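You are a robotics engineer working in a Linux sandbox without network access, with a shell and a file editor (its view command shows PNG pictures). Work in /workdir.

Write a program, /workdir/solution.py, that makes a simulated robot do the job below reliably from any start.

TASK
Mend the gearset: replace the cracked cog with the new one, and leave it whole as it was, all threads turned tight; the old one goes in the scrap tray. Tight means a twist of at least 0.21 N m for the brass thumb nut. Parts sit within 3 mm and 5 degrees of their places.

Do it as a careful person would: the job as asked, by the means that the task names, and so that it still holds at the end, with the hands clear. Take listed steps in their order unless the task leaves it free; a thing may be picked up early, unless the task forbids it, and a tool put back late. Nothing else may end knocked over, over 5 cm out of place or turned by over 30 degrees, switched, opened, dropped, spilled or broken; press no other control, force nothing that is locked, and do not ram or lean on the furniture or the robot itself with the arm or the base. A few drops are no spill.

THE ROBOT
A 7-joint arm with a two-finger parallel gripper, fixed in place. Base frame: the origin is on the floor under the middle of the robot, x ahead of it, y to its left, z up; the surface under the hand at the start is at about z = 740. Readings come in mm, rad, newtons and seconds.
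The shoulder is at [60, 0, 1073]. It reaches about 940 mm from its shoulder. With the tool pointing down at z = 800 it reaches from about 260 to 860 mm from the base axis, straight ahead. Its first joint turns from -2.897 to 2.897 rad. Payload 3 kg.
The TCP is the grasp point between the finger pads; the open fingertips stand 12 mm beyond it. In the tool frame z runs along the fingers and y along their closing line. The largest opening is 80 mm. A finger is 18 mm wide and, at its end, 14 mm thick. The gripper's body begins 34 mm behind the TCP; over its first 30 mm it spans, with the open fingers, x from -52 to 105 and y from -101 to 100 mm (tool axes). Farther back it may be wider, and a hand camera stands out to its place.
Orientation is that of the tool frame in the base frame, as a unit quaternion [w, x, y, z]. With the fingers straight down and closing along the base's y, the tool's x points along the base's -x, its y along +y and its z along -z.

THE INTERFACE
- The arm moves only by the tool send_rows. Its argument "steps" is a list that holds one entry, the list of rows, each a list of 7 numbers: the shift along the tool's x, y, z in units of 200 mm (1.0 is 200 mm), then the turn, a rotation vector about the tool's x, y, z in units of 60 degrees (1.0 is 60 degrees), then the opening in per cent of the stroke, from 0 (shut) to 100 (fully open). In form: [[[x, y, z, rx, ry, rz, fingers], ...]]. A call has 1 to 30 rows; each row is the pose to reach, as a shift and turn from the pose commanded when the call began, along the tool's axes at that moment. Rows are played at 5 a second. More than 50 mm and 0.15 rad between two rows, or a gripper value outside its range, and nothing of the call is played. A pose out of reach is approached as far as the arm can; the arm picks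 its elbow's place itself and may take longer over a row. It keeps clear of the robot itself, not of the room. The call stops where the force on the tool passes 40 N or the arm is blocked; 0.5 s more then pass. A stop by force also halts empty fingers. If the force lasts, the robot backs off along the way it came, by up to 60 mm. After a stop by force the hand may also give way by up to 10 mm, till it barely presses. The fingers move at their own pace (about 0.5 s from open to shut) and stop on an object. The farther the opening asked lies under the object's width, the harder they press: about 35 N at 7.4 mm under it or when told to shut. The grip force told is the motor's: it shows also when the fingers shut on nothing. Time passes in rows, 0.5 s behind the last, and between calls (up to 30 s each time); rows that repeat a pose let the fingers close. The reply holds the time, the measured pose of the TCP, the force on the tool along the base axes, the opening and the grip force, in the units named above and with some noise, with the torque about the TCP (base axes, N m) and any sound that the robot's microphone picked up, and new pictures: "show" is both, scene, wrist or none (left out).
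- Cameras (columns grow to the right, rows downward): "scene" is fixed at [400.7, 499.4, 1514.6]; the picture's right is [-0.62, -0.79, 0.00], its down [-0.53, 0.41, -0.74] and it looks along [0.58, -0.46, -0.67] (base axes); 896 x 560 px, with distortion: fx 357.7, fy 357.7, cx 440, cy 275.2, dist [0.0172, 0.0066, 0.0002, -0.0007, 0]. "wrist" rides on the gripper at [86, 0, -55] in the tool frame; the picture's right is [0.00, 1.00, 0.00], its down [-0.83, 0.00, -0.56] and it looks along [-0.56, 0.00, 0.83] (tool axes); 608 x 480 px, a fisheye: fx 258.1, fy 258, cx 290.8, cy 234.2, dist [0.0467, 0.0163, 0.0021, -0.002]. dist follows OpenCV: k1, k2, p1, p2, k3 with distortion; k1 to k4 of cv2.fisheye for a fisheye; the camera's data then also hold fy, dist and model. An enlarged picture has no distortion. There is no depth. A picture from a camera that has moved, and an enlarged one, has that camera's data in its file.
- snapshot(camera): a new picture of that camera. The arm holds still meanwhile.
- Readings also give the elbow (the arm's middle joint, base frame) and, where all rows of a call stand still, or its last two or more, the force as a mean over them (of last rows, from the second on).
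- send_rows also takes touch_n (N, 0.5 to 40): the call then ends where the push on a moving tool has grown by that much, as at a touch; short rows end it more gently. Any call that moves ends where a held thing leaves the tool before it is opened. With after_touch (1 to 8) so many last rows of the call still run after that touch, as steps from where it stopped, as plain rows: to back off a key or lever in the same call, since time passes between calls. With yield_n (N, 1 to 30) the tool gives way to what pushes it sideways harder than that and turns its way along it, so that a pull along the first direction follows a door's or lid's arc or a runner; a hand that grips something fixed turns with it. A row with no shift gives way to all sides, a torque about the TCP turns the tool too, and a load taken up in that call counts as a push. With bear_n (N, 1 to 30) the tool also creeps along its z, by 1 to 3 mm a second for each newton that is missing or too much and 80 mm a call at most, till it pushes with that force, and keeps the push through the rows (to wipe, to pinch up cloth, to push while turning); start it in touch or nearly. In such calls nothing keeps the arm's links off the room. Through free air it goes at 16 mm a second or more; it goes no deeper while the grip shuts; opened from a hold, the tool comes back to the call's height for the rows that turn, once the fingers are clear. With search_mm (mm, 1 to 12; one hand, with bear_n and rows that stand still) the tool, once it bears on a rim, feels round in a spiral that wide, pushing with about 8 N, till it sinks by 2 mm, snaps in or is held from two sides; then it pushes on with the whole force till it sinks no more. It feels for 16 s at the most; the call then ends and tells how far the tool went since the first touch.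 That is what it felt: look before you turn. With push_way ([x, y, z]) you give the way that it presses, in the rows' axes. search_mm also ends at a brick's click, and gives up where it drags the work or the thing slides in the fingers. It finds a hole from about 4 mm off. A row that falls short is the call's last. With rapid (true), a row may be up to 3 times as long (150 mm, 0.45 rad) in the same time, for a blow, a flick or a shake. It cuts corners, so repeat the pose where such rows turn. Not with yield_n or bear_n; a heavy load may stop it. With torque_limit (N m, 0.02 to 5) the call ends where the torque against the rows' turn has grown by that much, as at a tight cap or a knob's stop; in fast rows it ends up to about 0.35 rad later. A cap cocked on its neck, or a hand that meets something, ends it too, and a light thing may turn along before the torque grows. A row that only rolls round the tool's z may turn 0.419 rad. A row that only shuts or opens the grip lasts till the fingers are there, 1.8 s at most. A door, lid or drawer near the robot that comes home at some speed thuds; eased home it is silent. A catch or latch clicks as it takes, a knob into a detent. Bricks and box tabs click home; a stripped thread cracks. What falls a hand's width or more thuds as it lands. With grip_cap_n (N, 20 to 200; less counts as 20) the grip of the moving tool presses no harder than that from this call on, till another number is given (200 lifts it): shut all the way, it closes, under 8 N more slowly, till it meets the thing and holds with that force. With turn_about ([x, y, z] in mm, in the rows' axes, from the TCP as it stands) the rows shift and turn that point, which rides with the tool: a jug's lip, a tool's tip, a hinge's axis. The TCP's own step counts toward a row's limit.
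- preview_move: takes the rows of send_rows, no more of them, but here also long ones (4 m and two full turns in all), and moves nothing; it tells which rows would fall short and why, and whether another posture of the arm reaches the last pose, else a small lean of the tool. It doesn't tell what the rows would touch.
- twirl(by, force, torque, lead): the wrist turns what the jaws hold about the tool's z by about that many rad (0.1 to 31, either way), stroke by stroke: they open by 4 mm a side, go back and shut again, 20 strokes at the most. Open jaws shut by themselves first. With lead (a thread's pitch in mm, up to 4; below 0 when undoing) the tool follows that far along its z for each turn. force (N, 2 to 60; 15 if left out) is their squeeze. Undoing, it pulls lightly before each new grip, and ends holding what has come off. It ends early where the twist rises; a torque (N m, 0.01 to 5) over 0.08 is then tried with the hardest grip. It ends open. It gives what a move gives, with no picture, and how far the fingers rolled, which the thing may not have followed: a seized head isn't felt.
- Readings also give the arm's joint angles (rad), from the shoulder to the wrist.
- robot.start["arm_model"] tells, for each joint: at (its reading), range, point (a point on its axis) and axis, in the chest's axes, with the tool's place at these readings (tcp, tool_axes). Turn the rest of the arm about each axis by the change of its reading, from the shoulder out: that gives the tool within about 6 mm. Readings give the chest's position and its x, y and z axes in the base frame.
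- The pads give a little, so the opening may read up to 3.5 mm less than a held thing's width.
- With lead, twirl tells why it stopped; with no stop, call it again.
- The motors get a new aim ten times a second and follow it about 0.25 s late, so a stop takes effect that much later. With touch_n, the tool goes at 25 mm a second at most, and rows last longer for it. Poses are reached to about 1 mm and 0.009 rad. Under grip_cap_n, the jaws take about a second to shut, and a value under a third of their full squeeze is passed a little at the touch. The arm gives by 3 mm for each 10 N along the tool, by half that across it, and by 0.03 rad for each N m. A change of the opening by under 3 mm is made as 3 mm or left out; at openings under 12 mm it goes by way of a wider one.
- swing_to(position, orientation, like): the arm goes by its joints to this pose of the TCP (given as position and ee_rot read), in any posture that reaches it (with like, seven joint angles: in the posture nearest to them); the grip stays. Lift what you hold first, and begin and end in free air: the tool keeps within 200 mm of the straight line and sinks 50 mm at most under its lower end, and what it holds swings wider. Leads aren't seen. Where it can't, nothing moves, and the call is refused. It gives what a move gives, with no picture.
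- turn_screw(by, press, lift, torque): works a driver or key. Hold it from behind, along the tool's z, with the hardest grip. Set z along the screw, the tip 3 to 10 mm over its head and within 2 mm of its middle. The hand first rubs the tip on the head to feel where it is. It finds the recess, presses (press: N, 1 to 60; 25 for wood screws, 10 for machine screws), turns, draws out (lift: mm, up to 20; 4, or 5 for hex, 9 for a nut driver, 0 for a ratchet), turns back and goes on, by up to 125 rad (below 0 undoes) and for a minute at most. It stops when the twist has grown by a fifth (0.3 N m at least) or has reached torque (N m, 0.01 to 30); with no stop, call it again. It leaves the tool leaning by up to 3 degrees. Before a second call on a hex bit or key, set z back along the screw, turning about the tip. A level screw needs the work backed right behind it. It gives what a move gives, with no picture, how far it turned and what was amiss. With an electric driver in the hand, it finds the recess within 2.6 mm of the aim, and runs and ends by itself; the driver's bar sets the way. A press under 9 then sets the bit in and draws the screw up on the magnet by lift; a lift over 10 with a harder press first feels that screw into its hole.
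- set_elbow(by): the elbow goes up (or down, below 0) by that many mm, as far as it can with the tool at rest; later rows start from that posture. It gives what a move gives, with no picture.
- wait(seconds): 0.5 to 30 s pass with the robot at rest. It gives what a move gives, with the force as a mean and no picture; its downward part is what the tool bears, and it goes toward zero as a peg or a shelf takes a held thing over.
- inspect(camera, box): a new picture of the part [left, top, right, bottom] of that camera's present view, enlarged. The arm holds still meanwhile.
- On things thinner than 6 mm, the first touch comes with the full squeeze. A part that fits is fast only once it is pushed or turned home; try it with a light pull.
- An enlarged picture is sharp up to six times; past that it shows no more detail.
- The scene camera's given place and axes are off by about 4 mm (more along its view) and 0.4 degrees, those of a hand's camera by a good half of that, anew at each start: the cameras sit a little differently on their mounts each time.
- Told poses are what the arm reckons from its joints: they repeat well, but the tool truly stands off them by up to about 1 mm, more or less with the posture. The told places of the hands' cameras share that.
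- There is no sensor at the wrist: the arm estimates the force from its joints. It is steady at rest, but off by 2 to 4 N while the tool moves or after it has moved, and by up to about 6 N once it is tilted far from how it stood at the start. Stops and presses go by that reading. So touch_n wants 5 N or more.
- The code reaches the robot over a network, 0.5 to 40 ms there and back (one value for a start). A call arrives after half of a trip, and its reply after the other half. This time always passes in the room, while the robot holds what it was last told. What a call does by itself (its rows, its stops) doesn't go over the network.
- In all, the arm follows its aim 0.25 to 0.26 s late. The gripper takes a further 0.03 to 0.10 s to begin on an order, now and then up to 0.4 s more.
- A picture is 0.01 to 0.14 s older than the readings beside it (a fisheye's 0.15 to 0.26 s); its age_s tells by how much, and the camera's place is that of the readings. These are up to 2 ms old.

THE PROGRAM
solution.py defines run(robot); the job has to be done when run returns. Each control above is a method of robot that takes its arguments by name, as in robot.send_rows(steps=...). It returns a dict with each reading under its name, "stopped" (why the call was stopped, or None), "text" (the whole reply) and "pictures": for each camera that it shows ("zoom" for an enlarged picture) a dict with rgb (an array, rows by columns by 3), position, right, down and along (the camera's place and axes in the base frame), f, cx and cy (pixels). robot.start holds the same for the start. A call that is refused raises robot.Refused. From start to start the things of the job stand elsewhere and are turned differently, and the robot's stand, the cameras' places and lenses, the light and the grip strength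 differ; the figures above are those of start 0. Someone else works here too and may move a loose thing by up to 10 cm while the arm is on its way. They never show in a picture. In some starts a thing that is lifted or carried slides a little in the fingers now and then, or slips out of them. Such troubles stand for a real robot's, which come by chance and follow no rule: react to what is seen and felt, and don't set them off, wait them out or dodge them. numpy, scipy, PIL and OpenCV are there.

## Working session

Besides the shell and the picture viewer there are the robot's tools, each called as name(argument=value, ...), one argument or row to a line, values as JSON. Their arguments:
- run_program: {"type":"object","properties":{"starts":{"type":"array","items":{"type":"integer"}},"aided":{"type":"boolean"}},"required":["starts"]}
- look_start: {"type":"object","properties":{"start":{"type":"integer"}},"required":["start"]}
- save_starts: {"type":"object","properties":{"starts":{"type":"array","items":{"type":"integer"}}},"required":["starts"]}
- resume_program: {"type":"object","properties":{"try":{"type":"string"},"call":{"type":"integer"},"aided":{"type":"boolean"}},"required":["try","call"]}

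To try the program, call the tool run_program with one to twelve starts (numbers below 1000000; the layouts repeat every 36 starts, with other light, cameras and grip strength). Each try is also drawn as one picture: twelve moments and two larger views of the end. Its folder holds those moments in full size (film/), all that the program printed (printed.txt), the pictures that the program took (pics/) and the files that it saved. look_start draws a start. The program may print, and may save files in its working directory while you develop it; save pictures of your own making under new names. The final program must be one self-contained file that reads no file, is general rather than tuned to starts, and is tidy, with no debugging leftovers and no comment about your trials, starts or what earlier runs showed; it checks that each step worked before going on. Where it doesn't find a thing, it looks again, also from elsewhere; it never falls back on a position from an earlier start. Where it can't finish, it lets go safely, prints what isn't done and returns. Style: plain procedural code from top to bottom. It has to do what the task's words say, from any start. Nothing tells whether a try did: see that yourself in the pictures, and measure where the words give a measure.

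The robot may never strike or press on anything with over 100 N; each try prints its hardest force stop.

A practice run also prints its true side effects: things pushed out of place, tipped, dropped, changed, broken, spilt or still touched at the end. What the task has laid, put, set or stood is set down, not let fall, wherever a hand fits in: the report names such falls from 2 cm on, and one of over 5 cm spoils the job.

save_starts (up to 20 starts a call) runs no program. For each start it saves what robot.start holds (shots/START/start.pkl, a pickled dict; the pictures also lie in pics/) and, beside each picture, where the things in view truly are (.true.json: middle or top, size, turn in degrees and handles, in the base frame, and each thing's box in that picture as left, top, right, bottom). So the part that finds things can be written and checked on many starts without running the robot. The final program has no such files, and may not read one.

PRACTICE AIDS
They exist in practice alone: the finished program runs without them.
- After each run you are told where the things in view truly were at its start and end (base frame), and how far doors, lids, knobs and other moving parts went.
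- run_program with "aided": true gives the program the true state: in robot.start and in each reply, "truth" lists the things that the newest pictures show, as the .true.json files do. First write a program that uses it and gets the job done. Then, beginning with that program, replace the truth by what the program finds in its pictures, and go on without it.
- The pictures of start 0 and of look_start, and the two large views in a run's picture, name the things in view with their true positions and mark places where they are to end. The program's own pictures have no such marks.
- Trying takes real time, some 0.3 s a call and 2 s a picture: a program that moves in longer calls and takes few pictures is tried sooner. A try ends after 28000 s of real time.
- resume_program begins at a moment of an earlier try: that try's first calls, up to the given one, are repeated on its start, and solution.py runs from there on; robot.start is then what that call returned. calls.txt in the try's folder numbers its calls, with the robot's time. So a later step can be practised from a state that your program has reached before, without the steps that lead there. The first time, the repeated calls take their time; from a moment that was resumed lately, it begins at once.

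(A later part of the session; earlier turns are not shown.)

```bash
cd /workdir && cut -c1-210 runs/039_start224/log.txt | head -150; ls runs/039_start224
```

```text
#1 t1 survey>find_gearset 3  [ 343.9  442.  1090.3   -0.    -0.1   -0.1] F [-1.1 -0.2 -0.8] Mz0.06 w79.9 q[1.0,-0.1,0.0] dev[0.0, 1.0] 
#2 t4 survey>find_gearset 9  [ 616.2  327.1 1089.1   -0.1    0.1   30.3] F [-1.4 -0.5 -0.7] Mz0.02 w79.9 q[0.7,0.3,-0.2] dev[3.0, 9.0] 
#4 snapshot
    LEAFLET [455.0, 134.0, 873.0] 137.0 0
#5 t6 survey>overview 2  [ 615.8  327.2 1089.5    0.3   -0.1   30.3] F [-1.   0.1 -0.1] Mz0.02 w79.9 q[0.7,0.3,-0.2] dev[3.0, 9.0] arm295/294 
#6 t7 survey>overview 2  [ 606.8  331.8 1090.7   -0.2   -0.1   31.3] F [ 0.9 -0.1 -0.5] Mz0.05 w79.9 q[0.7,0.3,-0.2] dev[2.0, 8.0] arm296/295 
#8 snapshot
#9 t13 survey>overview 22  [ 452.3  486.8 1091.2    0.2    0.1  183.1] F [-0.4 -0.1 -0.2] Mz0.14 w79.9 q[0.7,0.2,0.2] dev[2.0, 7.0] arm298/298 
#10 t15 survey>overview 9  [ 396.4  542.6 1090.    -0.2   -0.1  238.2] F [-0.7 -0.8 -0.6] Mz0.00 w79.9 q[0.7,0.3,0.3] dev[6.0, 17.0] arm301/304 
#12 snapshot
#13 t18 survey>overview 9  [ 607.   331.4 1089.6    0.3    0.2  211.3] F [-0.9  1.1 -0.1] Mz0.15 w79.9 q[0.5,0.3,0.1] dev[1.0, 4.0] arm294/294 
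#15 snapshot
#16 t22 survey>overview 9  [ 697.    46.8 1091.4   -0.1    0.1  184. ] F [-1.   0.1 -1. ] Mz0.12 w79.9 q[0.2,0.3,-0.1] dev[2.0, 6.0] arm249/248 
#18 snapshot
#19 t27 survey>travel 15  [607.4 331.8 928.8   0.1  -0.2 224.9] F [-1.4 -1.1 -0.5] Mz0.25 w79.9 q[0.4,0.4,0.1] dev[4.0, 10.0] arm195/196 
#21 snapshot
#22 t32 survey>travel 16  [680.4 258.1 905.1  -0.1  -0.1 135.3] F [-1.1 -0.3 -0.2] Mz0.06 w79.9 q[0.6,0.6,-0.2] dev[8.0, 21.0] arm185/180 
#24 snapshot
#25 t37 survey>travel 16  [606.6 331.1 885.1  -0.3   0.   44.6] F [-1.2 -0.5  0.5] Mz0.03 w79.9 q[1.0,0.6,-0.4] dev[19.0, 49.0] arm178/172 
#27 snapshot
#28 t42 survey>travel 16  [533.1 404.7 905.8   0.    0.1 -44.7] F [ 0.1 -0.1 -1.2] Mz0.05 w79.9 q[1.4,0.5,-0.7] dev[28.0, 75.0] arm188/185 
#30 snapshot
    cal [608.3 331.4] 134.9 [-2.3 -0.9 -0. ] [-0.41, 0.23, 0.04] 20
    fit KNOB x4 [608.3 331.4 815. ] tilt0/0 yaw135.1 a=0.96 1.4s err[ 0.3 -0.6  0. ] dyaw0.1 tilt0
    fit TRAY x4 [284.5 428.2 741.3] tilt0/0 yaw98.1 a=0.91 1.1s err[-2.5 -0.8  1.3] dyaw0.1 tilt0
    fit TRAY x4 [290.2 427.2 749.4] tilt0/0 yaw94.9 a=0.87 1.0s err[ 3.2 -1.8  9.4] dyaw-3.1 tilt0
    fit TRAY x4 [285.6 428.3 741. ] tilt0/0 yaw97.4 a=0.91 1.0s err[-1.4 -0.7  1. ] dyaw-0.6 tilt0
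    fit COG x4 [831.6 190.6 737.6] tilt0/0 yaw134.9 a=0.79 1.0s err[ 0.6 -2.4 -2.4] dyaw-0.1 tilt0
#31 t52 reach_for>travel 6  [607.9 331.  877.3   0.4  -0.  -45.2] F [-0.9  0.1 -0.5] Mz-0.01 w66.0 q[1.1,0.6,-0.7] dev[30.0, 80.0] arm175/167 
#32 t53 take>reach_for 2  [608.5 331.3 859.1  -0.1   0.  -44.7] F [-1.7  0.2  0.6] Mz0.10 w66.0 q[1.2,0.7,-0.7] dev[32.0, 85.0] arm164/158 
#33 t56 reach_for>lower 13 {'touch_n': 7} [608.1 331.8 828.9  -0.1   0.  -45.2] F [-1.8  0.   1. ] Mz0.16 w66.0 q[1.1,0.7,-0.6] dev[33.0, 87.0] arm148/142 
#34 t58 hold>set_fingers 1  [608.3 331.7 827.9   0.   -0.  -45.2] F [-1.5 -0.1  1. ] Mz0.16 w50.7 g44 q[1.1,0.7,-0.6] dev[34.0, 87.0] arm148/141 
#35 t59 take>lift 4  [608.1 331.5 852.   -0.1   0.  -45.2] F [-0.2 -0.1 -1.4] Mz0.01 w50.7 g44 q[1.1,0.7,-0.7] dev[32.0, 84.0] arm161/154  heard: pop
#36 t64 hover_over>travel 16  [732.5 128.  787.9   0.1  -0.2 -94.5] F [-0.5 -0.2 -0.2] Mz0.03 w49.6 g40 q[0.8,1.0,-0.7] dev[41.0, 110.0] arm100/79 
#37 t65 hover_over>travel set_elbow {'by': 200} [732.5 128.  788.    0.1  -0.3 -94.5] F [-1.   0.1 -0.1] Mz0.05 w49.6 g40 q[0.4,0.8,-0.2] dev[15.0, 37.0] arm85/79 
#39 snapshot
    fit KNOB/held x1 [-0.3 -0.  14.2] tilt180/95 yaw-0.2 a=0.95 0.3s err[ 0.4 -1.1 -0.4] dyaw-10.2 tilt0 TRUE[ 0.9 -0.5  5.8]
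#40 t67 park>set_down 2  [732.5 128.2 776.    0.1   0.2 -94. ] F [0.5 0.1 0.4] Mz0.13 w49.6 g41 q[0.4,0.8,-0.2] dev[16.0, 38.0] arm81/74 
#41 t70 set_down>lower 13 {'touch_n': 6} [732.8 127.8 754.2   0.1   0.2 -94. ] F [-0.9  0.2  1. ] Mz0.07 w49.6 g40 q[0.4,0.9,-0.2] dev[16.0, 38.0] arm70/64 stopped in row 12: the force on the tool changed by as
#42 t71 let_go>set_fingers 1  [732.8 127.8 754.1   0.1   0.2 -94. ] F [-1.   0.2  0.7] Mz0.08 w63.6 q[0.4,0.9,-0.2] dev[16.0, 38.0] arm70/64 
#43 t72 set_down>let_go 3  [732.  128.1 804.1   0.1   0.1 -94. ] F [-0.8 -0.7 -0.7] Mz0.11 w63.6 q[0.4,0.8,-0.3] dev[14.0, 37.0] arm93/87 
#45 snapshot
    fit KNOB x1 [732.5 127.3 740. ] tilt0/0 yaw97.5 a=0.97 0.5s err[ 0.5 -0.7  0. ] dyaw0.5 tilt0
#46 t76 reach_for>travel 8  [682.4 257.5 858.7  -0.2  -0.2 -90.3] F [-0.6  1.   0. ] Mz0.13 w44.5 q[0.6,0.7,-0.2] dev[11.0, 30.0] arm162/154 
#47 t77 unscrew>reach_for 2  [681.7 258.  839.6  -0.2  -0.1 -90.3] F [-0.9 -0.7 -0.1] Mz0.14 w44.5 q[0.6,0.7,-0.2] dev[11.0, 31.0] arm151/144 
#48 t80 reach_for>lower 13 {'touch_n': 7} [681.7 257.6 809.5   0.5   0.2 -89.8] F [0.3 1.1 1.4] Mz0.00 w44.5 q[0.6,0.7,-0.2] dev[13.0, 31.0] arm134/128 
#49 t147 unscrew>twirl twirl {'force': 30, 'lead': -1.25, 'by': -31} [682.6 258.6 813.9  -0.3   0.  221. ] F [0.  0.1 1. ] Mz0.13 w44.2 q[-0.2,0.9,0.7] dev[37.0, 101.0] arm88/132  fingers rolled: -17.977
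#50 t151 twirl>open_round_nut 17  [682.  257.7 813.1   0.2   0.  112.6] F [ 0.  -0.2  0.5] Mz0.06 w44.2 q[0.1,0.8,0.4] dev[21.0, 54.0] arm110/131 
#51 t215 unscrew>twirl twirl {'force': 30, 'lead': -1.25, 'by': -31} [682.1 258.3 816.    0.3  -0.6 242.4] F [-2.5 -0.2  0.2] Mz0.06 w44.9 q[-0.2,0.9,0.7] dev[40.0, 108.0] arm84/131  fingers rolled: -14.835
#52 t220 twirl>open_round_nut 20  [681.7 258.1 815.9   0.3  -0.  112.7] F [ 0.  -0.8  0.4] Mz0.11 w44.9 q[0.1,0.8,0.4] dev[20.0, 51.0] arm113/132 
#53 t242 unscrew>twirl twirl {'force': 30, 'lead': -1.25, 'by': -31} [681.6 258.2 821.8   0.2  -0.1 242.6] F [-0.7 -0.2 -1. ] Mz0.08 w28.2 g26 q[-0.2,0.9,0.7] dev[39.0, 107.0] arm89/135 it has come off its thre
#54 t242 hold>set_fingers 1  [681.9 258.  822.6   0.2  -0.1 242.6] F [-0.9 -0.2 -0.8] Mz0.12 w27.9 g43 q[-0.2,0.9,0.7] dev[38.0, 106.0] arm90/135 
#55 t244 stand_on_table>unscrew 5 {'touch_n': 12} [682.  258.3 837.1   0.2  -0.1 242.6] F [-1.7 -0.1 -0.3] Mz0.04 w27.9 g44 q[-0.2,0.9,0.8] dev[38.0, 106.0] arm99/143 
#56 t248 hover_over>travel 18  [766.1  37.  790.6  -0.1   0.1 153.3] F [-1.   0.2 -0.1] Mz0.16 w27.9 g44 q[-0.3,0.9,0.4] dev[23.0, 63.0] arm45/53 
#57 t249 hover_over>travel set_elbow {'by': 200} [767.2  36.9 790.7  -0.1   0.1 153.2] F [-1.2 -1.   0.4] Mz0.11 w27.9 g44 q[-0.2,0.9,0.3] dev[19.0, 50.0] arm50/53 
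#59 snapshot
    fit NUT/held x1 [-0.  -0.  14.7] tilt180/5 yaw62.6 a=0.90 0.2s err[ 0.2 -0.2 -0.1] dyaw12.6 tilt0 TRUE[-0.3 -0.1  6.6]
#60 t251 park>set_down 2  [766.   37.4 776.7  -0.1   0.1 153.2] F [ 0.1  0.1 -0.7] Mz0.17 w27.9 g44 q[-0.2,0.9,0.3] dev[20.0, 50.0] arm39/46 
#61 t254 set_down>lower 13 {'touch_n': 6} [765.7  36.8 754.9   0.4   0.  152.7] F [-0.7 -0.2  1.5] Mz0.04 w27.9 g43 q[-0.2,1.0,0.3] dev[20.0, 51.0] arm22/34 stopped in row 11: the force on the tool changed by a
#62 t255 let_go>set_fingers 1  [765.7  36.8 754.8   0.4   0.  152.7] F [-0.5 -0.4  1.2] Mz0.04 w42.2 q[-0.2,1.0,0.3] dev[20.0, 51.0] arm22/34 
#63 t256 set_down>let_go 3  [765.7  37.  805.    0.4   0.  152.7] F [-0.9 -0.9  0.2] Mz0.12 w42.2 q[-0.2,0.9,0.4] dev[19.0, 51.0] arm56/58 
#65 snapshot
    fit NUT x1 [765.9  36.3 740. ] tilt0/0 yaw-103.1 a=0.99 0.6s err[-0.1 -0.7  0. ] dyaw-0.1 tilt0
#66 t262 reach_for>travel 15  [533.2 405.  857.4  -0.4  -0.2 159.9] F [ 0.6 -0.4  0.9] Mz0.19 w44.9 q[0.2,0.6,0.5] dev[26.0, 64.0] arm144/157 
#67 t262 unscrew>reach_for 2  [535.5 404.3 839.5   0.4   0.1 160.4] F [-0.6  0.3  0.1] Mz0.05 w44.9 q[0.2,0.6,0.5] dev[26.0, 66.0] arm134/147 
#68 t266 reach_for>lower 13 {'touch_n': 7} [535.  405.2 809.5  -0.4  -0.2 160. ] F [-0.3 -0.5  0.4] Mz0.00 w44.9 q[0.2,0.7,0.5] dev[29.0, 68.0] arm117/132 
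#69 t340 unscrew>twirl twirl {'force': 30, 'lead': -1.25, 'by': -31} [535.3 406.4 812.5  -0.3  -0.9 260.3] F [-0.8  0.2  0.7] Mz0.10 w44.5 q[-0.0,0.8,0.8] dev[48.0, 123.0] arm99/133  fingers rolled: -17.453
#70 t345 twirl>open_round_nut 20  [534.8 404.9 813.3  -0.2   0.2 130.5] F [-0.6 -0.5  0.3] Mz-0.01 w44.5 q[0.3,0.7,0.5] dev[27.0, 64.0] arm121/135 
#71 t408 unscrew>twirl twirl {'force': 30, 'lead': -1.25, 'by': -31} [534.9 405.2 815.6  -0.   -0.5 260.6] F [-0.1  0.7 -0.3] Mz0.14 w44.2 q[-0.1,0.8,0.8] dev[48.0, 125.0] arm99/134  fingers rolled: -14.835
#72 t413 twirl>open_round_nut 20  [534.4 405.3 816.1   0.2  -0.2 130.5] F [-1.  -0.7  0.7] Mz0.18 w44.2 q[0.3,0.7,0.5] dev[28.0, 65.0] arm121/135 
#73 t435 unscrew>twirl twirl {'force': 30, 'lead': -1.25, 'by': -31} [535.2 405.8 822.3  -0.    0.4 260.6] F [-2.3 -1.  -1.7] Mz0.17 w28.9 g26 q[-0.1,0.8,0.8] dev[47.0, 125.0] arm104/140 it has come off its thr
#74 t436 hold>set_fingers 1  [535.2 405.8 822.   -0.    0.4 260.6] F [-2.3 -1.1 -1.6] Mz0.17 w28.6 g43 q[-0.1,0.8,0.8] dev[47.0, 125.0] arm104/140 
#75 t437 stand_on_table>unscrew 5 {'touch_n': 12} [534.7 405.6 837.2  -0.    0.4 260.6] F [-0.3 -0.3 -2.2] Mz0.25 w28.6 g43 q[-0.1,0.8,0.9] dev[45.0, 123.0] arm113/147 
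#76 t442 hover_over>travel 18  [263.9 585.7 789.    0.   -0.  235.9] F [-0.5  0.1  0.4] Mz0.14 w28.6 g43 q[0.5,0.9,0.8] dev[48.0, 121.0] arm114/171 
#78 snapshot
    fit NUT/held x1 [ 0.   0.1 14.8] tilt180/-106 yaw80.6 a=0.91 0.3s err[ 0.7 -0.2  0.5] dyaw14.4 tilt0 TRUE[-0.2 -0.7  7.3]
#79 t444 park>set_down 2  [264.  586.7 777.2   0.1   0.1 235.9] F [-0.6 -0.3  0.1] Mz0.17 w28.6 g43 q[0.5,0.9,0.7] dev[48.0, 121.0] arm110/166 
#80 t447 set_down>lower 13 {'touch_n': 6} [264.2 586.3 754.8   0.   -0.  235.9] F [-1.1 -0.7  1.2] Mz0.12 w28.6 g43 q[0.6,0.9,0.7] dev[49.0, 122.0] arm102/157 stopped in row 11: the force on the tool changed by
#81 t448 let_go>set_fingers 1  [263.4 586.8 754.9   0.   -0.  235.9] F [ 0.1 -0.2 -0.1] Mz0.11 w42.5 q[0.6,0.9,0.7] dev[49.0, 122.0] arm103/157 
#82 t449 set_down>let_go 3  [263.3 586.5 804.4   0.   -0.  235.9] F [-1.6  1.8  1.3] Mz0.00 w42.5 q[0.5,0.8,0.8] dev[47.0, 120.0] arm121/178 
#84 snapshot
    fit NUT x1 [263.7 586.1 740. ] tilt0/0 yaw-39.1 a=0.97 0.6s err[0.7 0.1 0. ] dyaw-0.1 tilt0
#85 t454 reach_for>travel 15  [607.8 330.8 861.6   0.   -0.  225. ] F [-0.9 -0.3  1.2] Mz0.13 w53.4 q[-0.2,0.7,0.8] dev[38.0, 102.0] arm127/159 
#86 t455 take>reach_for 2  [608.5 331.6 840.    0.   -0.  225. ] F [-0.4 -0.3  0.7] Mz0.15 w53.4 q[-0.1,0.8,0.7] dev[38.0, 103.0] arm114/148 
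#87 t458 reach_for>lower 13 {'touch_n': 7} [608.3 331.5 810.2   0.   -0.  224.5] F [-0.2  0.4 -0.2] Mz0.18 w53.4 q[-0.1,0.8,0.7] dev[41.0, 105.0] arm96/133 
#88 t459 hold>set_fingers 1  [608.3 331.4 810.2   0.   -0.  224.5] F [ 0.  -0.7  0.1] Mz0.18 w37.7 g44 q[-0.1,0.8,0.7] dev[41.0, 105.0] arm96/133 
#89 t461 take>lift 9  [608.3 331.6 858.7   0.   -0.  224.5] F [-0.9 -0.3 -2.3] Mz0.16 w37.7 g44 q[-0.2,0.7,0.8] dev[38.0, 101.0] arm126/157 
#90 t466 hover_over>travel 18  [455.7 585.5 794.3   0.1  -0.2 206.2] F [-0.5  0.3  0. ] Mz0.30 w37.7 g44 q[0.5,1.0,0.6] dev[35.0, 94.0] arm138/152 
#92 snapshot
    fit GUARD/held x1 [ 0.  -0.  20.7] tilt180/-133 yaw-90.4 a=0.97 0.2s err[-0.3 -0.6 -0.9] dyaw-0.4 tilt0 TRUE[ 0.5 -0.4  8.3]
#93 t468 park>set_down 2  [455.8 586.5 783.2  -0.4   0.  205.7] F [-1.5 -1.3 -2. ] Mz0.22 w37.7 g44 q[0.5,1.0,0.6] dev[33.0, 92.0] arm133/148 
#94 t471 set_down>lower 13 {'touch_n': 6} [456.8 586.7 760.1   0.2  -0.2 205.7] F [ 0.9 -0.1  0.6] Mz0.06 w37.7 g44 q[0.5,1.1,0.6] dev[33.0, 92.0] arm123/139 stopped in row 12: the force on the tool changed by 
#95 t472 let_go>set_fingers 1  [456.8 586.7 760.    0.2  -0.2 205.7] F [0.4 0.3 1.2] Mz0.08 w51.7 q[0.5,1.1,0.6] dev[33.0, 92.0] arm123/139 
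#96 t473 set_down>let_go 3  [456.8 586.6 810.3   0.2  -0.2 205.7] F [-0.4 -0.5  0. ] Mz0.10 w51.7 q[0.5,1.0,0.7] dev[33.0, 93.0] arm146/158 
#98 snapshot
    fit GUARD x1 [456.7 586.9 740. ] tilt0/0 yaw116.0 a=0.94 0.2s err[-0.3 -0.1  0.5] dyaw0.0 tilt0
    ears 116.04 -> 116.19 True
#99 t477 view_of_cogs>travel 12  [536.1 287.2 875.9  -0.1   0.4 211.2] F [-0.1 -0.5  0. ] Mz0.15 w51.7 q[-0.3,0.5,0.8] dev[34.0, 83.0] arm96/101 
#100 t479 view_of_cogs>travel set_elbow {'by': 200} [536.2 287.1 875.9  -0.1   0.4 211.6] F [-0.1 -0.9 -1.2] Mz0.09 w51.7 q[0.1,0.4,0.4] dev[15.0, 36.0] arm101/101 
#102 snapshot
#103 t483 view_of_cogs>travel 12  [534.1 373.4 876.2   0.1  -0.  150.8] F [-1.2 -0.3  0.6] Mz0.03 w51.7 q[0.4,0.4,0.3] dev[12.0, 27.0] arm153/153 
#105 snapshot
    fit COG x1 [639.2 362.9 754. ] tilt0/0 yaw134.9 a=0.95 0.6s err[ 0.2 -0.1  0. ] dyaw9.9 tilt0
    fit COG x1 [565.3 343.1 754. ] tilt0/0 yaw134.9 a=0.96 0.6s err[-0.7 -0.9  0. ] dyaw9.9 tilt0
    fit COG x1 [619.5 288.6 754. ] tilt0/0 yaw134.5 a=0.98 0.5s err[ 0.5 -1.4  0. ] dyaw9.5 tilt0
#106 t489 reach_for>travel 15  [639.4 362.4 834.1  -0.1   0.1  74.9] F [-0.2 -0.2  0.6] Mz0.21 w39.8 q[0.6,0.7,-0.0] dev[1.0, 1.0] arm156/155 
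#107 t490 take>reach_for 2  [639.5 362.3 814.4  -0.1   0.1  74.9] F [-1.3  1.1  0.8] Mz0.22 w39.8 q[0.6,0.7,0.0] dev[1.0, 1.0] arm146/145 
#108 t493 reach_for>lower 13 {'touch_n': 7} [639.9 362.2 783.9  -0.1   0.1  74.9] F [-0.6 -0.4  1.6] Mz0.15 w39.8 q[0.6,0.8,0.0] dev[0.0, 0.0] arm131/130 
#109 t494 hold>set_fingers 1  [639.1 362.4 783.9  -0.2  -0.3  74.5] F [-0.7  0.5  1.4] Mz0.13 w23.1 g44 q[0.6,0.8,-0.0] dev[0.0, 0.0] arm130/130 
#110 t496 take>lift 9  [639.4 361.9 834.1  -0.2  -0.3  74.5] F [-0.9  0.2 -0.4] Mz0.05 w23.1 g44 q[0.6,0.7,0.0] dev[1.0, 1.0] arm155/155 
#111 t503 hover_over>travel 21  [285.3 427.7 817.8   0.1   0.1 152.3] F [-1.3 -0.7  0. ] Mz0.17 w23.1 g44 q[0.8,0.3,0.3] dev[16.0, 29.0] arm43/47 
#112 t504 hover_over>travel set_elbow {'by': 200} [285.4 427.7 817.9   0.1   0.1 152.3] F [-1.3 -0.7  0.1] Mz0.16 w23.1 g44 q[0.8,0.3,0.3] dev[16.0, 29.0] arm43/47 
#114 snapshot
    fit COG/held x1 [-0.2  0.1 30.3] tilt180/-71 yaw-100.3 a=0.97 0.3s err[ 1.1 -0.2 -0.4] dyaw9.6 tilt0 TRUE[-1.3  0.4 13.9]
    fit COG/held x1 [ 0.2  1.1 30. ] tilt180/-71 yaw-100.5 a=0.98 0.6s err[ 1.  -1.2 -0.1] dyaw9.8 tilt0 TRUE[-1.3  0.4 13.9]
#116 snapshot
    fit TRAY x1 [286.1 427.3 740. ] tilt0/0 yaw98.1 a=0.96 0.2s err[-0.9 -1.7  0. ] dyaw0.1 tilt0
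#117 t508 scrap_old_cog>set_down 2  [286.  428.5 795.9   0.2  -0.1 152.3] F [-0.7  0.  -0.6] Mz0.10 w23.1 g44 q[0.8,0.4,0.3] dev[19.0, 33.0] arm36/41 
#118 t511 set_down>lower 13 {'touch_n': 6} [285.7 427.9 773.9   0.1   0.1 151.8] F [-0.2  0.   0.8] Mz0.16 w23.1 g44 q[0.8,0.4,0.2] dev[21.0, 35.0] arm27/34 stopped in row 11: the force on the tool changed by a
#119 t512 let_go>set_fingers 1  [285.7 427.8 773.9   0.1   0.1 151.8] F [-0.1  0.2  0.3] Mz0.16 w37.1 q[0.8,0.4,0.2] dev[21.0, 35.0] arm27/34 
#120 t513 set_down>let_go 3  [285.3 427.8 823.8  -0.1   0.  151.9] F [-1.   1.  -1.2] Mz0.11 w37.1 q[0.7,0.3,0.3] dev[16.0, 30.0] arm47/51 
#122 snapshot
    fit COG x1 [281.2 429.7 744. ] tilt0/0 yaw71.9 a=0.89 0.4s err[-3.8  1.7  0. ] dyaw9.9 tilt0
#123 t519 reach_for>travel 20  [831.6 189.8 820.9  -0.   -0.1 155. ] F [ 0.3  0.1 -0.6] Mz0.03 w40.1 q[0.2,1.2,0.1] dev[3.0, 11.0] arm84/88 
#124 t520 reach_for>travel set_elbow {'by': 200} [831.5 189.9 821.   -0.   -0.1 155. ] F [ 0.3  0.1 -0.5] Mz0.03 w40.1 q[0.2,1.2,0.1] dev[3.0, 11.0] arm84/88 
#126 snapshot
    fit COG x1 [831.6 190.6 740. ] tilt0/0 yaw134.9 a=0.00 0.2s err[-78.4  54.6   0. ] dyaw0.9 tilt0
    fit COG x1 [910.2 134.1 740. ] tilt0/0 yaw124.2 a=0.95 0.6s err[ 0.2 -1.9  0. ] dyaw-9.8 tilt0
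#127 t525 reach_for>travel 8  [909.7 134.6 822.4  -2.8 -23.9 173.9] F [0.9 0.  0.2] Mz0.04 w40.1 q[0.1,1.2,0.1] dev[11.0, 14.0] arm53/56 
#128 t526 reach_for>travel set_elbow {'by': 200} [909.8 134.6 822.5  -2.8 -23.9 173.9] F [0.9 0.1 0.2] Mz0.02 w40.1 q[0.1,1.2,0.1] dev[11.0, 14.0] arm53/56 
#130 snapshot
    fit COG x1 [909.7 134.5 740. ] tilt0/0 yaw124.2 a=0.89 0.6s err[-0.3 -1.5  0. ] dyaw-9.8 tilt0
#131 t528 take>reach_for 2  [909.8 133.2 803.2  -1.9 -23.7 174.3] F [ 0.8 -1.4  0.6] Mz0.11 w40.1 q[0.1,1.3,0.1] dev[9.0, 14.0] arm37/42 
#132 t531 reach_for>lower 13 {'touch_n': 7} [911.1 134.6 776.2  -2.7 -24.2 174.4] F [-0.6 -1.4  1.6] Mz0.16 w40.1 q[0.1,1.4,0.1] dev[8.0, 12.0] arm13/19 
#133 t532 take>reach_for 2  [910.3 135.1 775.7  -2.7 -24.  174.4] F [ 1.2 -1.1  1. ] Mz0.18 w40.1 q[0.1,1.4,0.1] dev[9.0, 12.0] arm14/19 
#134 t533 hold>set_fingers 1  [911.2 135.1 777.   -2.5 -24.4 174.4] F [0.7 0.1 2.3] Mz0.14 w22.4 g44 q[0.1,1.4,0.1] dev[8.0, 11.0] arm13/20 
#135 t534 take>lift 4  [909.9 135.1 792.9  -2.7 -24.  174.4] F [ 0.7 -1.   0. ] Mz0.20 w22.4 g44 q[0.1,1.3,0.1] dev[10.0, 13.0] arm29/34 
#136 t540 hover_over>travel 22  [799.1 -14.7 813.1   0.7   9.4  39.4] F [-2.   2.  -0.4] Mz0.02 w22.4 g44 q[0.1,1.1,-0.2] dev[8.0, 24.0] arm73/70 
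#137 t542 hover_over>travel 9  [763.3 -64.4 812.2   2.1  19.6  -5.5] F [-1.3  1.  -0.9] Mz-0.03 w22.4 g44 q[0.1,1.1,-0.4] dev[12.0, 39.0] arm64/58 
#138 t543 hover_over>travel set_elbow {'by': 200} [763.4 -64.  812.6   2.1  19.6  -5.4] F [-0.9  0.  -0.5] Mz0.01 w22.4 g44 q[-0.0,1.1,-0.1] dev[5.0, 16.0] arm63/58 
#140 snapshot
    LEAFLET [458.0, 137.0, 873.0] 137.0 0
    fit COG/held x1 [-17.5  -0.   35.4] tilt155/0 yaw-127.2 a=0.91 0.3s err[ 1.4 -0.6 -2.8] dyaw-7.7 tilt5 TRUE[-8.6  0.5 18.7]
    fit COG/held x1 [-18.2  -0.1  35.9] tilt155/0 yaw-124.4 a=0.93 0.6s err[ 1.9 -0.7 -3.5] dyaw9.5 tilt5 TRUE[-8.6  0.5 18.7]
#141 t546 park>set_down 2  [762.6 -64.3 802.1   0.5  19.8  -2.2] F [-2.1  0.5  0.1] Mz0.12 w22.4 g44 q[-0.0,1.1,-0.1] dev[5.0, 15.0] arm54/50 
#142 t549 set_down>lower 13 {'touch_n': 6} [763.5 -64.6 776.6   0.5  19.8  -2.2] F [-1.2  0.6  0.1] Mz-0.01 w22.4 g45 q[-0.0,1.2,-0.1] dev[4.0, 15.0] arm37/31 stopped in row 13: the force on the tool changed by
#143 t550 let_go>set_fingers 1  [763.4 -64.6 776.6   0.5  19.8  -2.2] F [-1.2  0.7 -0.1] Mz-0.01 w37.4 q[-0.0,1.2,-0.1] dev[4.0, 15.0] arm37/31 
#144 t551 set_down>let_go 3  [763.3 -64.8 826.6   0.4  19.8  -2.2] F [-1.7  0.3 -0.9] Mz-0.01 w37.4 q[-0.0,1.1,-0.1] dev[4.0, 15.0] arm71/67 
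#146 snapshot
    fit COG x1 [765.7 -65.1 740. ] tilt0/0 yaw-55.0 a=0.88 0.6s err[ 1.7 -1.1  0. ] dyaw-9.0 tilt0
calls.txt
film
film.png
log.txt
pics
printed.txt
solution.py
```

```bash
cd /workdir && for s in 232 191; do echo == $s; grep -n -E "KNOB|press_on_knob|fetch|bring_to" runs/039_start$s/log.txt | cut -c1-170 | sed 's/F \[[^]]*\] Mz[-0-9.]*//' | tail -14; done; ls runs | tail -12
```

```text
== 232
193:#189 t719 put_on>bring_to 2  [294.  664.3 855.5  -0.3  -0.2  89.8]  w37.6 g35 q[1.5,0.8,-0.3] dev[13.0, 35.0] arm134/127 
194:#190 t724 bring_to>lower 20 {'touch_n': 7} [294.2 664.5 809.7   0.2   0.   90.2]  w37.6 g35 q[1.4,0.8,-0.2] dev[13.0, 34.0] arm107/100 stoppe
209:#205 t746 screw_on>bring_to 2  [398.5 664.4 824.3  -0.3  -0.   59.6]  w28.8 g35 q[1.3,1.0,-0.3] dev[14.0, 41.0] arm99/96 
210:#206 t747 bring_to>lower 8 {'touch_n': 7} [398.3 664.1 817.6  -0.1  -0.1  59.9]  w28.8 g35 q[1.3,1.0,-0.3] dev[15.0, 41.0] arm95/91 stopped i
244:#240 t937 screw_on>bring_to 2  [190.6 664.2 823.9  -0.3   0.  169.8]  w28.4 g36 q[0.9,0.8,0.6] dev[31.0, 84.0] arm90/113 
245:#241 t939 bring_to>lower 8 {'touch_n': 7} [191.  664.6 816.8  -0.2   0.1 170.2]  w28.4 g35 q[0.9,0.8,0.6] dev[32.0, 84.0] arm85/109 stopped i
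276:    fit KNOB x1 [-105.8  672.6  740. ] tilt0/0 yaw-136.3 a=0.97 0.4s err[-0.8 -1.4  0. ] dyaw-0.3 tilt0
284:    fit KNOB/held x1 [-0.6 -0.  19.9] tilt180/0 yaw108.1 a=0.95 0.2s err[-0.3  0.5 -0.5] dyaw-2.8 tilt1 TRUE[-0.1 -0.1 11.4]
285:#281 t1132 press_on_knob>bring_to 2  [294.  663.4 854.9   0.   -0.  108.2]  w49.1 g34 q[0.9,0.8,0.4] dev[19.0, 53.0] arm112/127 
286:#282 t1135 bring_to>lower 10 {'touch_n': 7} [293.7 664.3 835.2  -0.2  -0.  108.7]  w49.1 g33 q[0.9,0.8,0.4] dev[20.0, 54.0] arm99/115 stopped
287:#283 t1138 press_on_knob 12 {'bear_n': 24} [294.2 664.9 833.6   0.1  -0.1 108.6]  w49.1 g33 q[0.9,0.8,0.4] dev[20.0, 54.0] arm97/114  heard: 
289:#285 t1141 press_on_knob>let_go 3  [293.6 664.1 869.4   0.   -0.  108.6]  w63.1 q[0.9,0.8,0.4] dev[20.0, 53.0] arm122/136 
290:#286 t1142 press_on_knob>let_go 1  [294.  665.  883.    0.   -0.  108.6]  w63.1 q[0.9,0.7,0.4] dev[18.0, 52.0] arm131/144 
292:    fit KNOB x1 [293.6 665.  813.6] tilt0/0 yaw-175.9 a=0.98 0.4s err[-1.4 -1.  -1.4] dyaw0.1 tilt0
== 191
144:#142 t597 put_on>bring_to 2  [685.8 194.9 856.8  -0.1  -0.  180.2]  w37.7 g39 q[-0.3,0.8,0.7] dev[34.0, 95.0] arm253/272 
145:#143 t602 bring_to>lower 20 {'touch_n': 7} [686.1 194.1 810.3   0.1   0.2 180.1]  w37.7 g39 q[-0.3,0.8,0.7] dev[37.0, 98.0] arm228/248 stoppe
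160:#158 t622 screw_on>bring_to 2  [685.1 298.  823.9  -0.3  -0.  129.9]  w28.3 g39 q[0.0,0.8,0.5] dev[26.0, 70.0] arm238/253 
161:#159 t623 bring_to>lower 8 {'touch_n': 7} [685.7 298.1 817.8  -0.2  -0.2 130.1]  w28.1 g38 q[0.0,0.9,0.5] dev[28.0, 75.0] arm233/250 stopped
192:#190 t798 screw_on>bring_to 2  [686.   90.  822.7   0.2   0.  110. ]  w28.2 g39 q[-0.2,0.6,0.4] dev[20.0, 49.0] arm251/257 
193:#191 t800 bring_to>lower 8 {'touch_n': 7} [685.5  89.5 816.9   0.1  -0.1 110. ]  w28.1 g38 q[-0.2,0.7,0.4] dev[21.0, 49.0] arm248/255 stoppe
216:    fit KNOB x1 [629.1 418.2 740. ] tilt0/0 yaw-23.1 a=0.98 0.5s err[ 1.1 -0.8  0. ] dyaw-0.1 tilt0
223:    fit KNOB/held x1 [ 0.2  0.  13. ] tilt180/-47 yaw-71.8 a=0.98 0.2s err[-0.7 -0.9  0.2] dyaw-4.5 tilt0 TRUE[-0.7  0.6  5.2]
224:#222 t980 press_on_knob>bring_to 2  [685.5 194.3 847.4   0.1  -0.3  17.7]  w49.2 g38 q[0.2,0.6,0.1] dev[6.0, 15.0] arm265/268 
225:#223 t982 bring_to>lower 10 {'touch_n': 7} [686.1 194.8 828.8  -0.    0.2  17.7]  w49.2 g38 q[0.2,0.7,0.1] dev[6.0, 15.0] arm255/257 stopped
226:#224 t985 press_on_knob 12 {'bear_n': 24} [686.1 194.7 827.7  -0.    0.1  17.6]  w49.2 g38 q[0.2,0.7,0.1] dev[6.0, 15.0] arm254/257  hear
228:#226 t988 press_on_knob>let_go 3  [686.6 194.  865.3  -0.2   0.4  17.7]  w63.2 q[0.2,0.6,0.1] dev[6.0, 15.0] arm272/274 
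229:#227 t988 press_on_knob>let_go 1  [685.8 195.1 878.   -0.2   0.4  17.7]  w63.2 q[0.2,0.6,0.1] dev[6.0, 14.0] arm279/281 
231:    fit KNOB x1 [686.  194.3 814.2] tilt0/0 yaw-86.6 a=0.98 0.5s err[-0.  -0.7 -0.8] dyaw-0.6 tilt0
036_start230
036_start233
037_start224
038_start224
039_start182
039_start186
039_start191
039_start199
039_start203
039_start224
039_start232
039_start260
```

```bash
cd /workdir && for d in runs/039_start*; do echo == $d; grep -E "fit KNOB" $d/log.txt | cut -c1-150; done
```

```text
== runs/039_start182
    fit KNOB x4 [684.8 244.4 815. ] tilt0/0 yaw-89.9 a=0.96 1.4s err[-0.2 -0.6  0. ] dyaw0.1 tilt0
    fit KNOB/held x1 [ 0.3  0.  14.1] tilt180/-174 yaw-144.5 a=0.98 0.3s err[-0.4 -0.1 -0.1] dyaw0.7 tilt1 TRUE[0.  0.4 6. ]
    fit KNOB x1 [580.6  20.1 740. ] tilt0/0 yaw-77.4 a=0.97 0.6s err[-0.4  0.1  0. ] dyaw0.6 tilt0
    fit KNOB x1 [580.3  20.4 740. ] tilt0/0 yaw-78.3 a=0.97 0.4s err[-0.7  0.4  0. ] dyaw-0.3 tilt0
    fit KNOB/held x1 [ 0.1 -0.  14. ] tilt180/6 yaw-0.1 a=0.94 0.1s err[ 0.2 -0.3  0. ] dyaw-0.0 tilt0 TRUE[-0.2  0.2  6. ]
    fit KNOB x1 [684.9 244.8 813.7] tilt0/0 yaw-90.0 a=0.98 0.4s err[-0.1 -0.2 -1.3] dyaw0.0 tilt0
== runs/039_start186
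    fit KNOB x4 [684.8  95.2 815. ] tilt0/0 yaw-89.8 a=0.96 1.4s err[-0.2  0.2  0. ] dyaw0.2 tilt0
    fit KNOB/held x1 [-0.8 -0.  13.4] tilt180/45 yaw-180.0 a=0.98 0.2s err[ 0.6  0.3 -0. ] dyaw0.6 tilt0 TRUE[-0.8 -0.7  5.4]
    fit KNOB x1 [ 621.4 -128.6  740. ] tilt0/0 yaw-72.9 a=0.98 0.6s err[0.4 0.4 0. ] dyaw0.1 tilt0
    fit KNOB x1 [ 621.1 -128.1  740. ] tilt0/0 yaw-73.0 a=0.97 0.5s err[0.1 0.9 0. ] dyaw0.0 tilt0
    fit KNOB/held x1 [-0.7 -0.1 14.3] tilt180/110 yaw-0.0 a=0.99 0.2s err[-0.   1.3 -1.1] dyaw0.4 tilt0 TRUE[ 0.6 -0.   5.2]
    fit KNOB x1 [685.1  95.5 813.8] tilt0/0 yaw-90.1 a=0.98 0.4s err[ 0.1  0.5 -1.2] dyaw-0.1 tilt0
== runs/039_start191
    fit KNOB x4 [685.6 194.3 815. ] tilt0/0 yaw-90.5 a=0.96 1.6s err[ 0.6 -0.7  0. ] dyaw-0.5 tilt0
    fit KNOB/held x1 [-0.2 -0.  14.8] tilt180/71 yaw-180.0 a=0.99 0.2s err[ 1.   0.1 -0.7] dyaw-0.7 tilt0 TRUE[ 0.7 -0.5  6.1]
    fit KNOB x1 [629.3 418.1 740. ] tilt0/0 yaw-23.2 a=0.98 0.6s err[ 1.3 -0.9  0. ] dyaw-0.2 tilt0
    fit KNOB x1 [629.1 418.2 740. ] tilt0/0 yaw-23.1 a=0.98 0.5s err[ 1.1 -0.8  0. ] dyaw-0.1 tilt0
    fit KNOB/held x1 [ 0.2  0.  13. ] tilt180/-47 yaw-71.8 a=0.98 0.2s err[-0.7 -0.9  0.2] dyaw-4.5 tilt0 TRUE[-0.7  0.6  5.2]
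    fit KNOB x1 [686.  194.3 814.2] tilt0/0 yaw-86.6 a=0.98 0.5s err[-0.  -0.7 -0.8] dyaw-0.6 tilt0
== runs/039_start199
    fit KNOB x4 [486.8 622.4 815. ] tilt0/0 yaw-45.1 a=0.96 1.4s err[-1.2  0.4  0. ] dyaw-0.1 tilt0
    fit KNOB/held x1 [-0.3 -0.1 14.8] tilt180/82 yaw-179.7 a=0.98 0.3s err[-0.8  0.  -0.8] dyaw-0.0 tilt1 TRUE[-1.1  0.3  6. ]
    fit KNOB x1 [589.1 408.2 740. ] tilt0/0 yaw-22.0 a=0.97 0.5s err[-0.9  0.2  0. ] dyaw0.0 tilt0
    fit KNOB x1 [588.6 408.  740. ] tilt0/0 yaw-22.1 a=0.97 0.5s err[-1.4  0.   0. ] dyaw-0.1 tilt0
    fit KNOB/held x1 [-0.5 -0.  13.8] tilt180/61 yaw-36.3 a=0.94 0.2s err[-0.5  0.7 -0.4] dyaw-0.1 tilt0 TRUE[ 0.3 -0.4  5.4]
    fit KNOB x1 [487.  622.7 813.9] tilt0/0 yaw-45.2 a=0.98 0.5s err[-1.  -0.3 -1.1] dyaw-0.2 tilt0
== runs/039_start203
    fit KNOB x4 [634.8 244.6 815. ] tilt0/0 yaw-89.5 a=0.96 1.5s err[-0.2 -0.4  0. ] dyaw0.5 tilt0
    fit KNOB/held x1 [ 0.6  0.  15.2] tilt179/-143 yaw-144.1 a=0.99 0.3s err[ 0.5  0.2 -0.5] dyaw0.9 tilt1 TRUE[ 1.  -0.4  6.7]
    fit KNOB x1 [586.4 469.2 740. ] tilt0/0 yaw-54.9 a=0.97 0.5s err[0.4 0.2 0. ] dyaw0.1 tilt0
    fit KNOB x1 [586.6 469.1 740. ] tilt0/0 yaw-54.7 a=0.97 0.4s err[0.6 0.1 0. ] dyaw0.3 tilt0
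    fit KNOB/held x1 [ 0.4  0.  14. ] tilt180/-154 yaw-72.3 a=0.97 0.1s err[-0.4 -1.1 -0.7] dyaw-0.3 tilt0 TRUE[-0.3  0.9  5.3]
    fit KNOB x1 [634.9 244.9 814.2] tilt0/0 yaw-88.4 a=0.98 0.5s err[-0.1 -0.1 -0.8] dyaw0.6 tilt0
== runs/039_start224
    fit KNOB x4 [608.3 331.4 815. ] tilt0/0 yaw135.1 a=0.96 1.4s err[ 0.3 -0.6  0. ] dyaw0.1 tilt0
    fit KNOB/held x1 [-0.3 -0.  14.2] tilt180/95 yaw-0.2 a=0.95 0.3s err[ 0.4 -1.1 -0.4] dyaw-10.2 tilt0 TRUE[ 0.9 -0.5  5.8]
    fit KNOB x1 [732.5 127.3 740. ] tilt0/0 yaw97.5 a=0.97 0.5s err[ 0.5 -0.7  0. ] dyaw0.5 tilt0
    fit KNOB x1 [732.5 127.3 740. ] tilt0/0 yaw96.8 a=0.97 0.4s err[ 0.5 -0.7  0. ] dyaw-0.2 tilt0
    fit KNOB/held x1 [-0.4  0.  14.3] tilt180/-96 yaw-107.9 a=0.97 0.2s err[ 0.3 -0.9 -0.6] dyaw0.9 tilt0 TRUE[-0.3 -0.9  5.7]
    fit KNOB x1 [608.2 331.3 813.5] tilt0/0 yaw133.9 a=0.99 0.5s err[-0.8 -0.7 -1.5] dyaw-0.1 tilt0
== runs/039_start232
    fit KNOB x4 [293.8 664.7 815. ] tilt0/0 yaw-179.7 a=0.96 1.4s err[-1.2 -0.3 -0. ] dyaw0.3 tilt0
    fit KNOB/held x1 [ 0.2 -0.  14. ] tilt180/154 yaw0.1 a=0.96 0.3s err[-1.2 -0.9  0.2] dyaw-0.0 tilt1 TRUE[-1.4 -0.2  6.2]
    fit KNOB x1 [-105.7  673.2  740. ] tilt0/0 yaw-136.4 a=0.97 0.5s err[-0.7 -0.8  0. ] dyaw-0.4 tilt0
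    fit KNOB x1 [-105.8  672.6  740. ] tilt0/0 yaw-136.3 a=0.97 0.4s err[-0.8 -1.4  0. ] dyaw-0.3 tilt0
    fit KNOB/held x1 [-0.6 -0.  19.9] tilt180/0 yaw108.1 a=0.95 0.2s err[-0.3  0.5 -0.5] dyaw-2.8 tilt1 TRUE[-0.1 -0.1 11.4]
    fit KNOB x1 [293.6 665.  813.6] tilt0/0 yaw-175.9 a=0.98 0.4s err[-1.4 -1.  -1.4] dyaw0.1 tilt0
== runs/039_start260
    fit KNOB x4 [608.1 331.6 815. ] tilt0/0 yaw134.7 a=0.96 1.3s err[ 0.1 -0.4 -0. ] dyaw-0.3 tilt0
    fit KNOB/held x1 [ 0.3 -0.  14.6] tilt180/157 yaw0.0 a=0.99 0.2s err[-0.   0.5 -0.9] dyaw-0.3 tilt0 TRUE[ 0.8 -0.   5.7]
    fit KNOB x1 [732.3 127.2 740. ] tilt0/0 yaw-93.9 a=0.96 0.5s err[-0.7 -0.8  0. ] dyaw0.1 tilt0
    fit KNOB x1 [732.4 126.8 740. ] tilt0/0 yaw-93.6 a=0.97 0.4s err[-0.6 -1.2  0. ] dyaw0.4 tilt0
    fit KNOB/held x1 [-0.3 -0.  14.8] tilt180/7 yaw107.9 a=0.99 0.2s err[ 0.   0.1 -0.4] dyaw-0.4 tilt0 TRUE[-0.2 -0.   6.4]
    fit KNOB x1 [608.4 331.8 814.2] tilt0/0 yaw135.0 a=0.98 0.6s err[-0.6 -0.2 -0.8] dyaw0.0 tilt0
```

```bash
cd /workdir && cat tmp/t22.py; echo ----; cat tmp/h.py; echo ----; cat tmp/sub.py; ls runs/039_start232/pics | head -80 | tr '\n' ' '
```

```text
exec(open('/workdir/tmp/h.py').read())
w=lambda a:(a+10)%20-10
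E={}
for d in sorted(glob.glob('/workdir/runs/02[34]_*')+glob.glob('/workdir/runs/03[34]_*')):
    L=open(d+'/log.txt').read().split('\n'); V,idx=runviews(d.split('/')[-1]); o=[]
    for k,l in enumerate(L):
        if 'fit COG/held' not in l: continue
        n=int([x for x in L[:k] if x.startswith('#')][-1].split()[0][1:]); v=V(n)
        p=np.array(re.search(r'x1 \[([^\]]*)\]',l).group(1).split(),float); tilt=float(re.search(r'tilt(\d+)/',l).group(1))
        if tilt<177: continue
        yaw=float(re.search(r' yaw(\S+)',l).group(1)); e0=w(float(re.search(r'dyaw(\S+)',l).group(1))-10)
        q=pose(p,spin(yaw)@spin(180,(1,0,0))); g=v.tool@q
        r=[]
        for fr in ([0,0,8,0,0,4],[0,0,8,0,0,180],[1,1,8,0,0,180],[1,1,8,2,2,9]):
            s,a=fit_part(COG,[v],g,fr,held=True); r.append(w(e0+yaw_of(s)-yaw_of(g))); E.setdefault(str(fr),[]).append(r[-1])
        E.setdefault('0',[]).append(e0); o.append(f"{e0:.1f}->{np.round(r,1)}")
    print(d[-12:],*o)
for k,e in E.items(): print(k,len(e),np.mean(e).round(2),np.std(e).round(2),np.abs(e).max().round(1))
----
import sys,glob,json,pickle,time,warnings,re; sys.path.insert(0,'/workdir')
import vis
from vis import load,gtruth,save
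for f in sorted(glob.glob('/workdir/src/p[0-9].py')): exec(compile(open(f).read(),f,'exec'))
np.set_printoptions(precision=2,suppress=True,linewidth=200)
DS=(0,1,3,5,8,10,13,16,17,21,22,27)
def wr(s): return sorted(glob.glob(f'/workdir/runs/012_start{s}/pics/*_wrist.png'))
def things(s):
    out={}
    for c in ('scene','wrist'):
        for t in json.load(open(f'/workdir/shots/{s%36}/pics/000_{c}.true.json'))['things']:
            if 'centre' in t: out[(t['name'],tuple(t['centre']))]=t
    return list(out.values())
CAMT=pose([86,0,-55],np.array([[0,1,0],[-0.829,0,-0.559],[-0.559,0,0.829]]).T)
def mv(f,mount=np.eye(4),width=80):
    v=make_view(load(f),mount); v.tool=v.told@np.linalg.inv(CAMT); v.width=width; return v
def runviews(d):
    """{log call number: view} of a dev run"""
    L=open(f'/workdir/runs/{d}/log.txt').read().split('\n'); fs=sorted(glob.glob(f'/workdir/runs/{d}/pics/*_wrist.png'),key=lambda f:int(f.split('/')[-1].split('_')[0]))[1:]
    mount=np.eye(4)
    for l in L:
        if l.startswith('    cal'):
            g=re.findall(r'\[([^\]]*)\]',l); mount=offset(np.r_[[float(x) for x in g[1].split()],[float(x) for x in g[2].split(',')]])
    out={}; w=80; k=0
    for l in L:
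        m=re.search(r' w([\d.]+)',l)
        if l.startswith('#') and m: w=float(m.group(1))
        if l.startswith('#') and l.split()[1]=='snapshot' and k<len(fs):
            out[int(l.split()[0][1:])]=(fs[k],mount,w); k+=1
    return lambda n: mv(*out[n]),out
def overlay(kind,v,where,size=300,plain=False):
    H,W=v.rgb.shape[:2]; c=project(v,placed(where,[0,0,kind.height/2])); d=np.linalg.norm(where[:3,3]-v.pose[:3,3]); r=(np.hypot(kind.radius,kind.height/2)+12)/d*v.picture['f']*1.1
    uv=np.stack(np.meshgrid(np.linspace(c[0]-r,c[0]+r,size),np.linspace(c[1]-r,c[1]+r,size)),-1)
    im=cv2.remap(v.rgb,uv.astype(np.float32),None,cv2.INTER_CUBIC); way=rays(v,uv)
    if plain: return im
    g=(outline_gap(kind,where,v.pose[:3,3],way.reshape(-1,3))<0).reshape(size,size).astype(np.uint8)
    m=cv2.remap(colour_mask(v,kind.colour).astype(np.uint8),uv.astype(np.float32),None,cv2.INTER_NEAREST)
    k=np.ones((2,2),np.uint8)
    im[cv2.morphologyEx(m,cv2.MORPH_GRADIENT,k)>0]=(255,255,0)
    im[cv2.morphologyEx(behind_hand(v,way).astype(np.uint8),cv2.MORPH_GRADIENT,k)>0]=(0,255,0)
    im[cv2.morphologyEx(g,cv2.MORPH_GRADIENT,k)>0]=(0,0,255)
    return im
def tile(ims,cols):
    ims=ims+[ims[0]*0]*(-len(ims)%cols); return np.vstack([np.hstack(ims[i:i+cols]) for i in range(0,len(ims),cols)])
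----
def sub(f,a,b,n=1):
    f='/workdir/src/'+f+'.py'
    s=open(f).read(); assert s.count(a)>=1,(f,a)
    if n==1: assert s.count(a)==1,(f,a,s.count(a))
    open(f,'w').write(s.replace(a,b))
def redef(f,name,new):
    import re
    f='/workdir/src/'+f+'.py'
    s=open(f).read(); i=s.index('def '+name+'('); m=re.search(r'\n\n\n(?=\S)',s[i:]); j=i+m.start()+1 if m else len(s)
    new=new.strip('\n')
    open(f,'w').write(s[:i]+new+'\n'+s[j:] if new else s[:i]+s[j:].lstrip('\n'))
000_scene.json 000_scene.png 000_wrist.json 000_wrist.png 005_wrist.json 005_wrist.png 009_wrist.json 009_wrist.png 014_wrist.json 014_wrist.png 018_wrist.json 018_wrist.png 021_wrist.json 021_wrist.png 025_wrist.json 025_wrist.png 029_wrist.json 029_wrist.png 032_wrist.json 032_wrist.png 036_wrist.json 036_wrist.png 048_wrist.json 048_wrist.png 055_wrist.json 055_wrist.png 073_wrist.json 073_wrist.png 080_wrist.json 080_wrist.png 096_wrist.json 096_wrist.png 102_wrist.json 102_wrist.png 113_wrist.json 113_wrist.png 119_wrist.json 119_wrist.png 123_wrist.json 123_wrist.png 126_wrist.json 126_wrist.png 135_wrist.json 135_wrist.png 137_wrist.json 137_wrist.png 143_wrist.json 143_wrist.png 147_wrist.json 147_wrist.png 157_wrist.json 157_wrist.png 164_wrist.json 164_wrist.png 167_wrist.json 167_wrist.png 172_wrist.json 172_wrist.png 176_wrist.json 176_wrist.png 180_wrist.json 180_wrist.png 184_wrist.json 184_wrist.png 192_wrist.json 192_wrist.png 199_wrist.json 199_wrist.png 203_wrist.json 203_wrist.png 211_wrist.json 211_wrist.png 218_wrist.json 218_wrist.png 221_wrist.json 221_wrist.png 228_wrist.json 228_wrist.png 255_wrist.json 255_wrist.png 
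```

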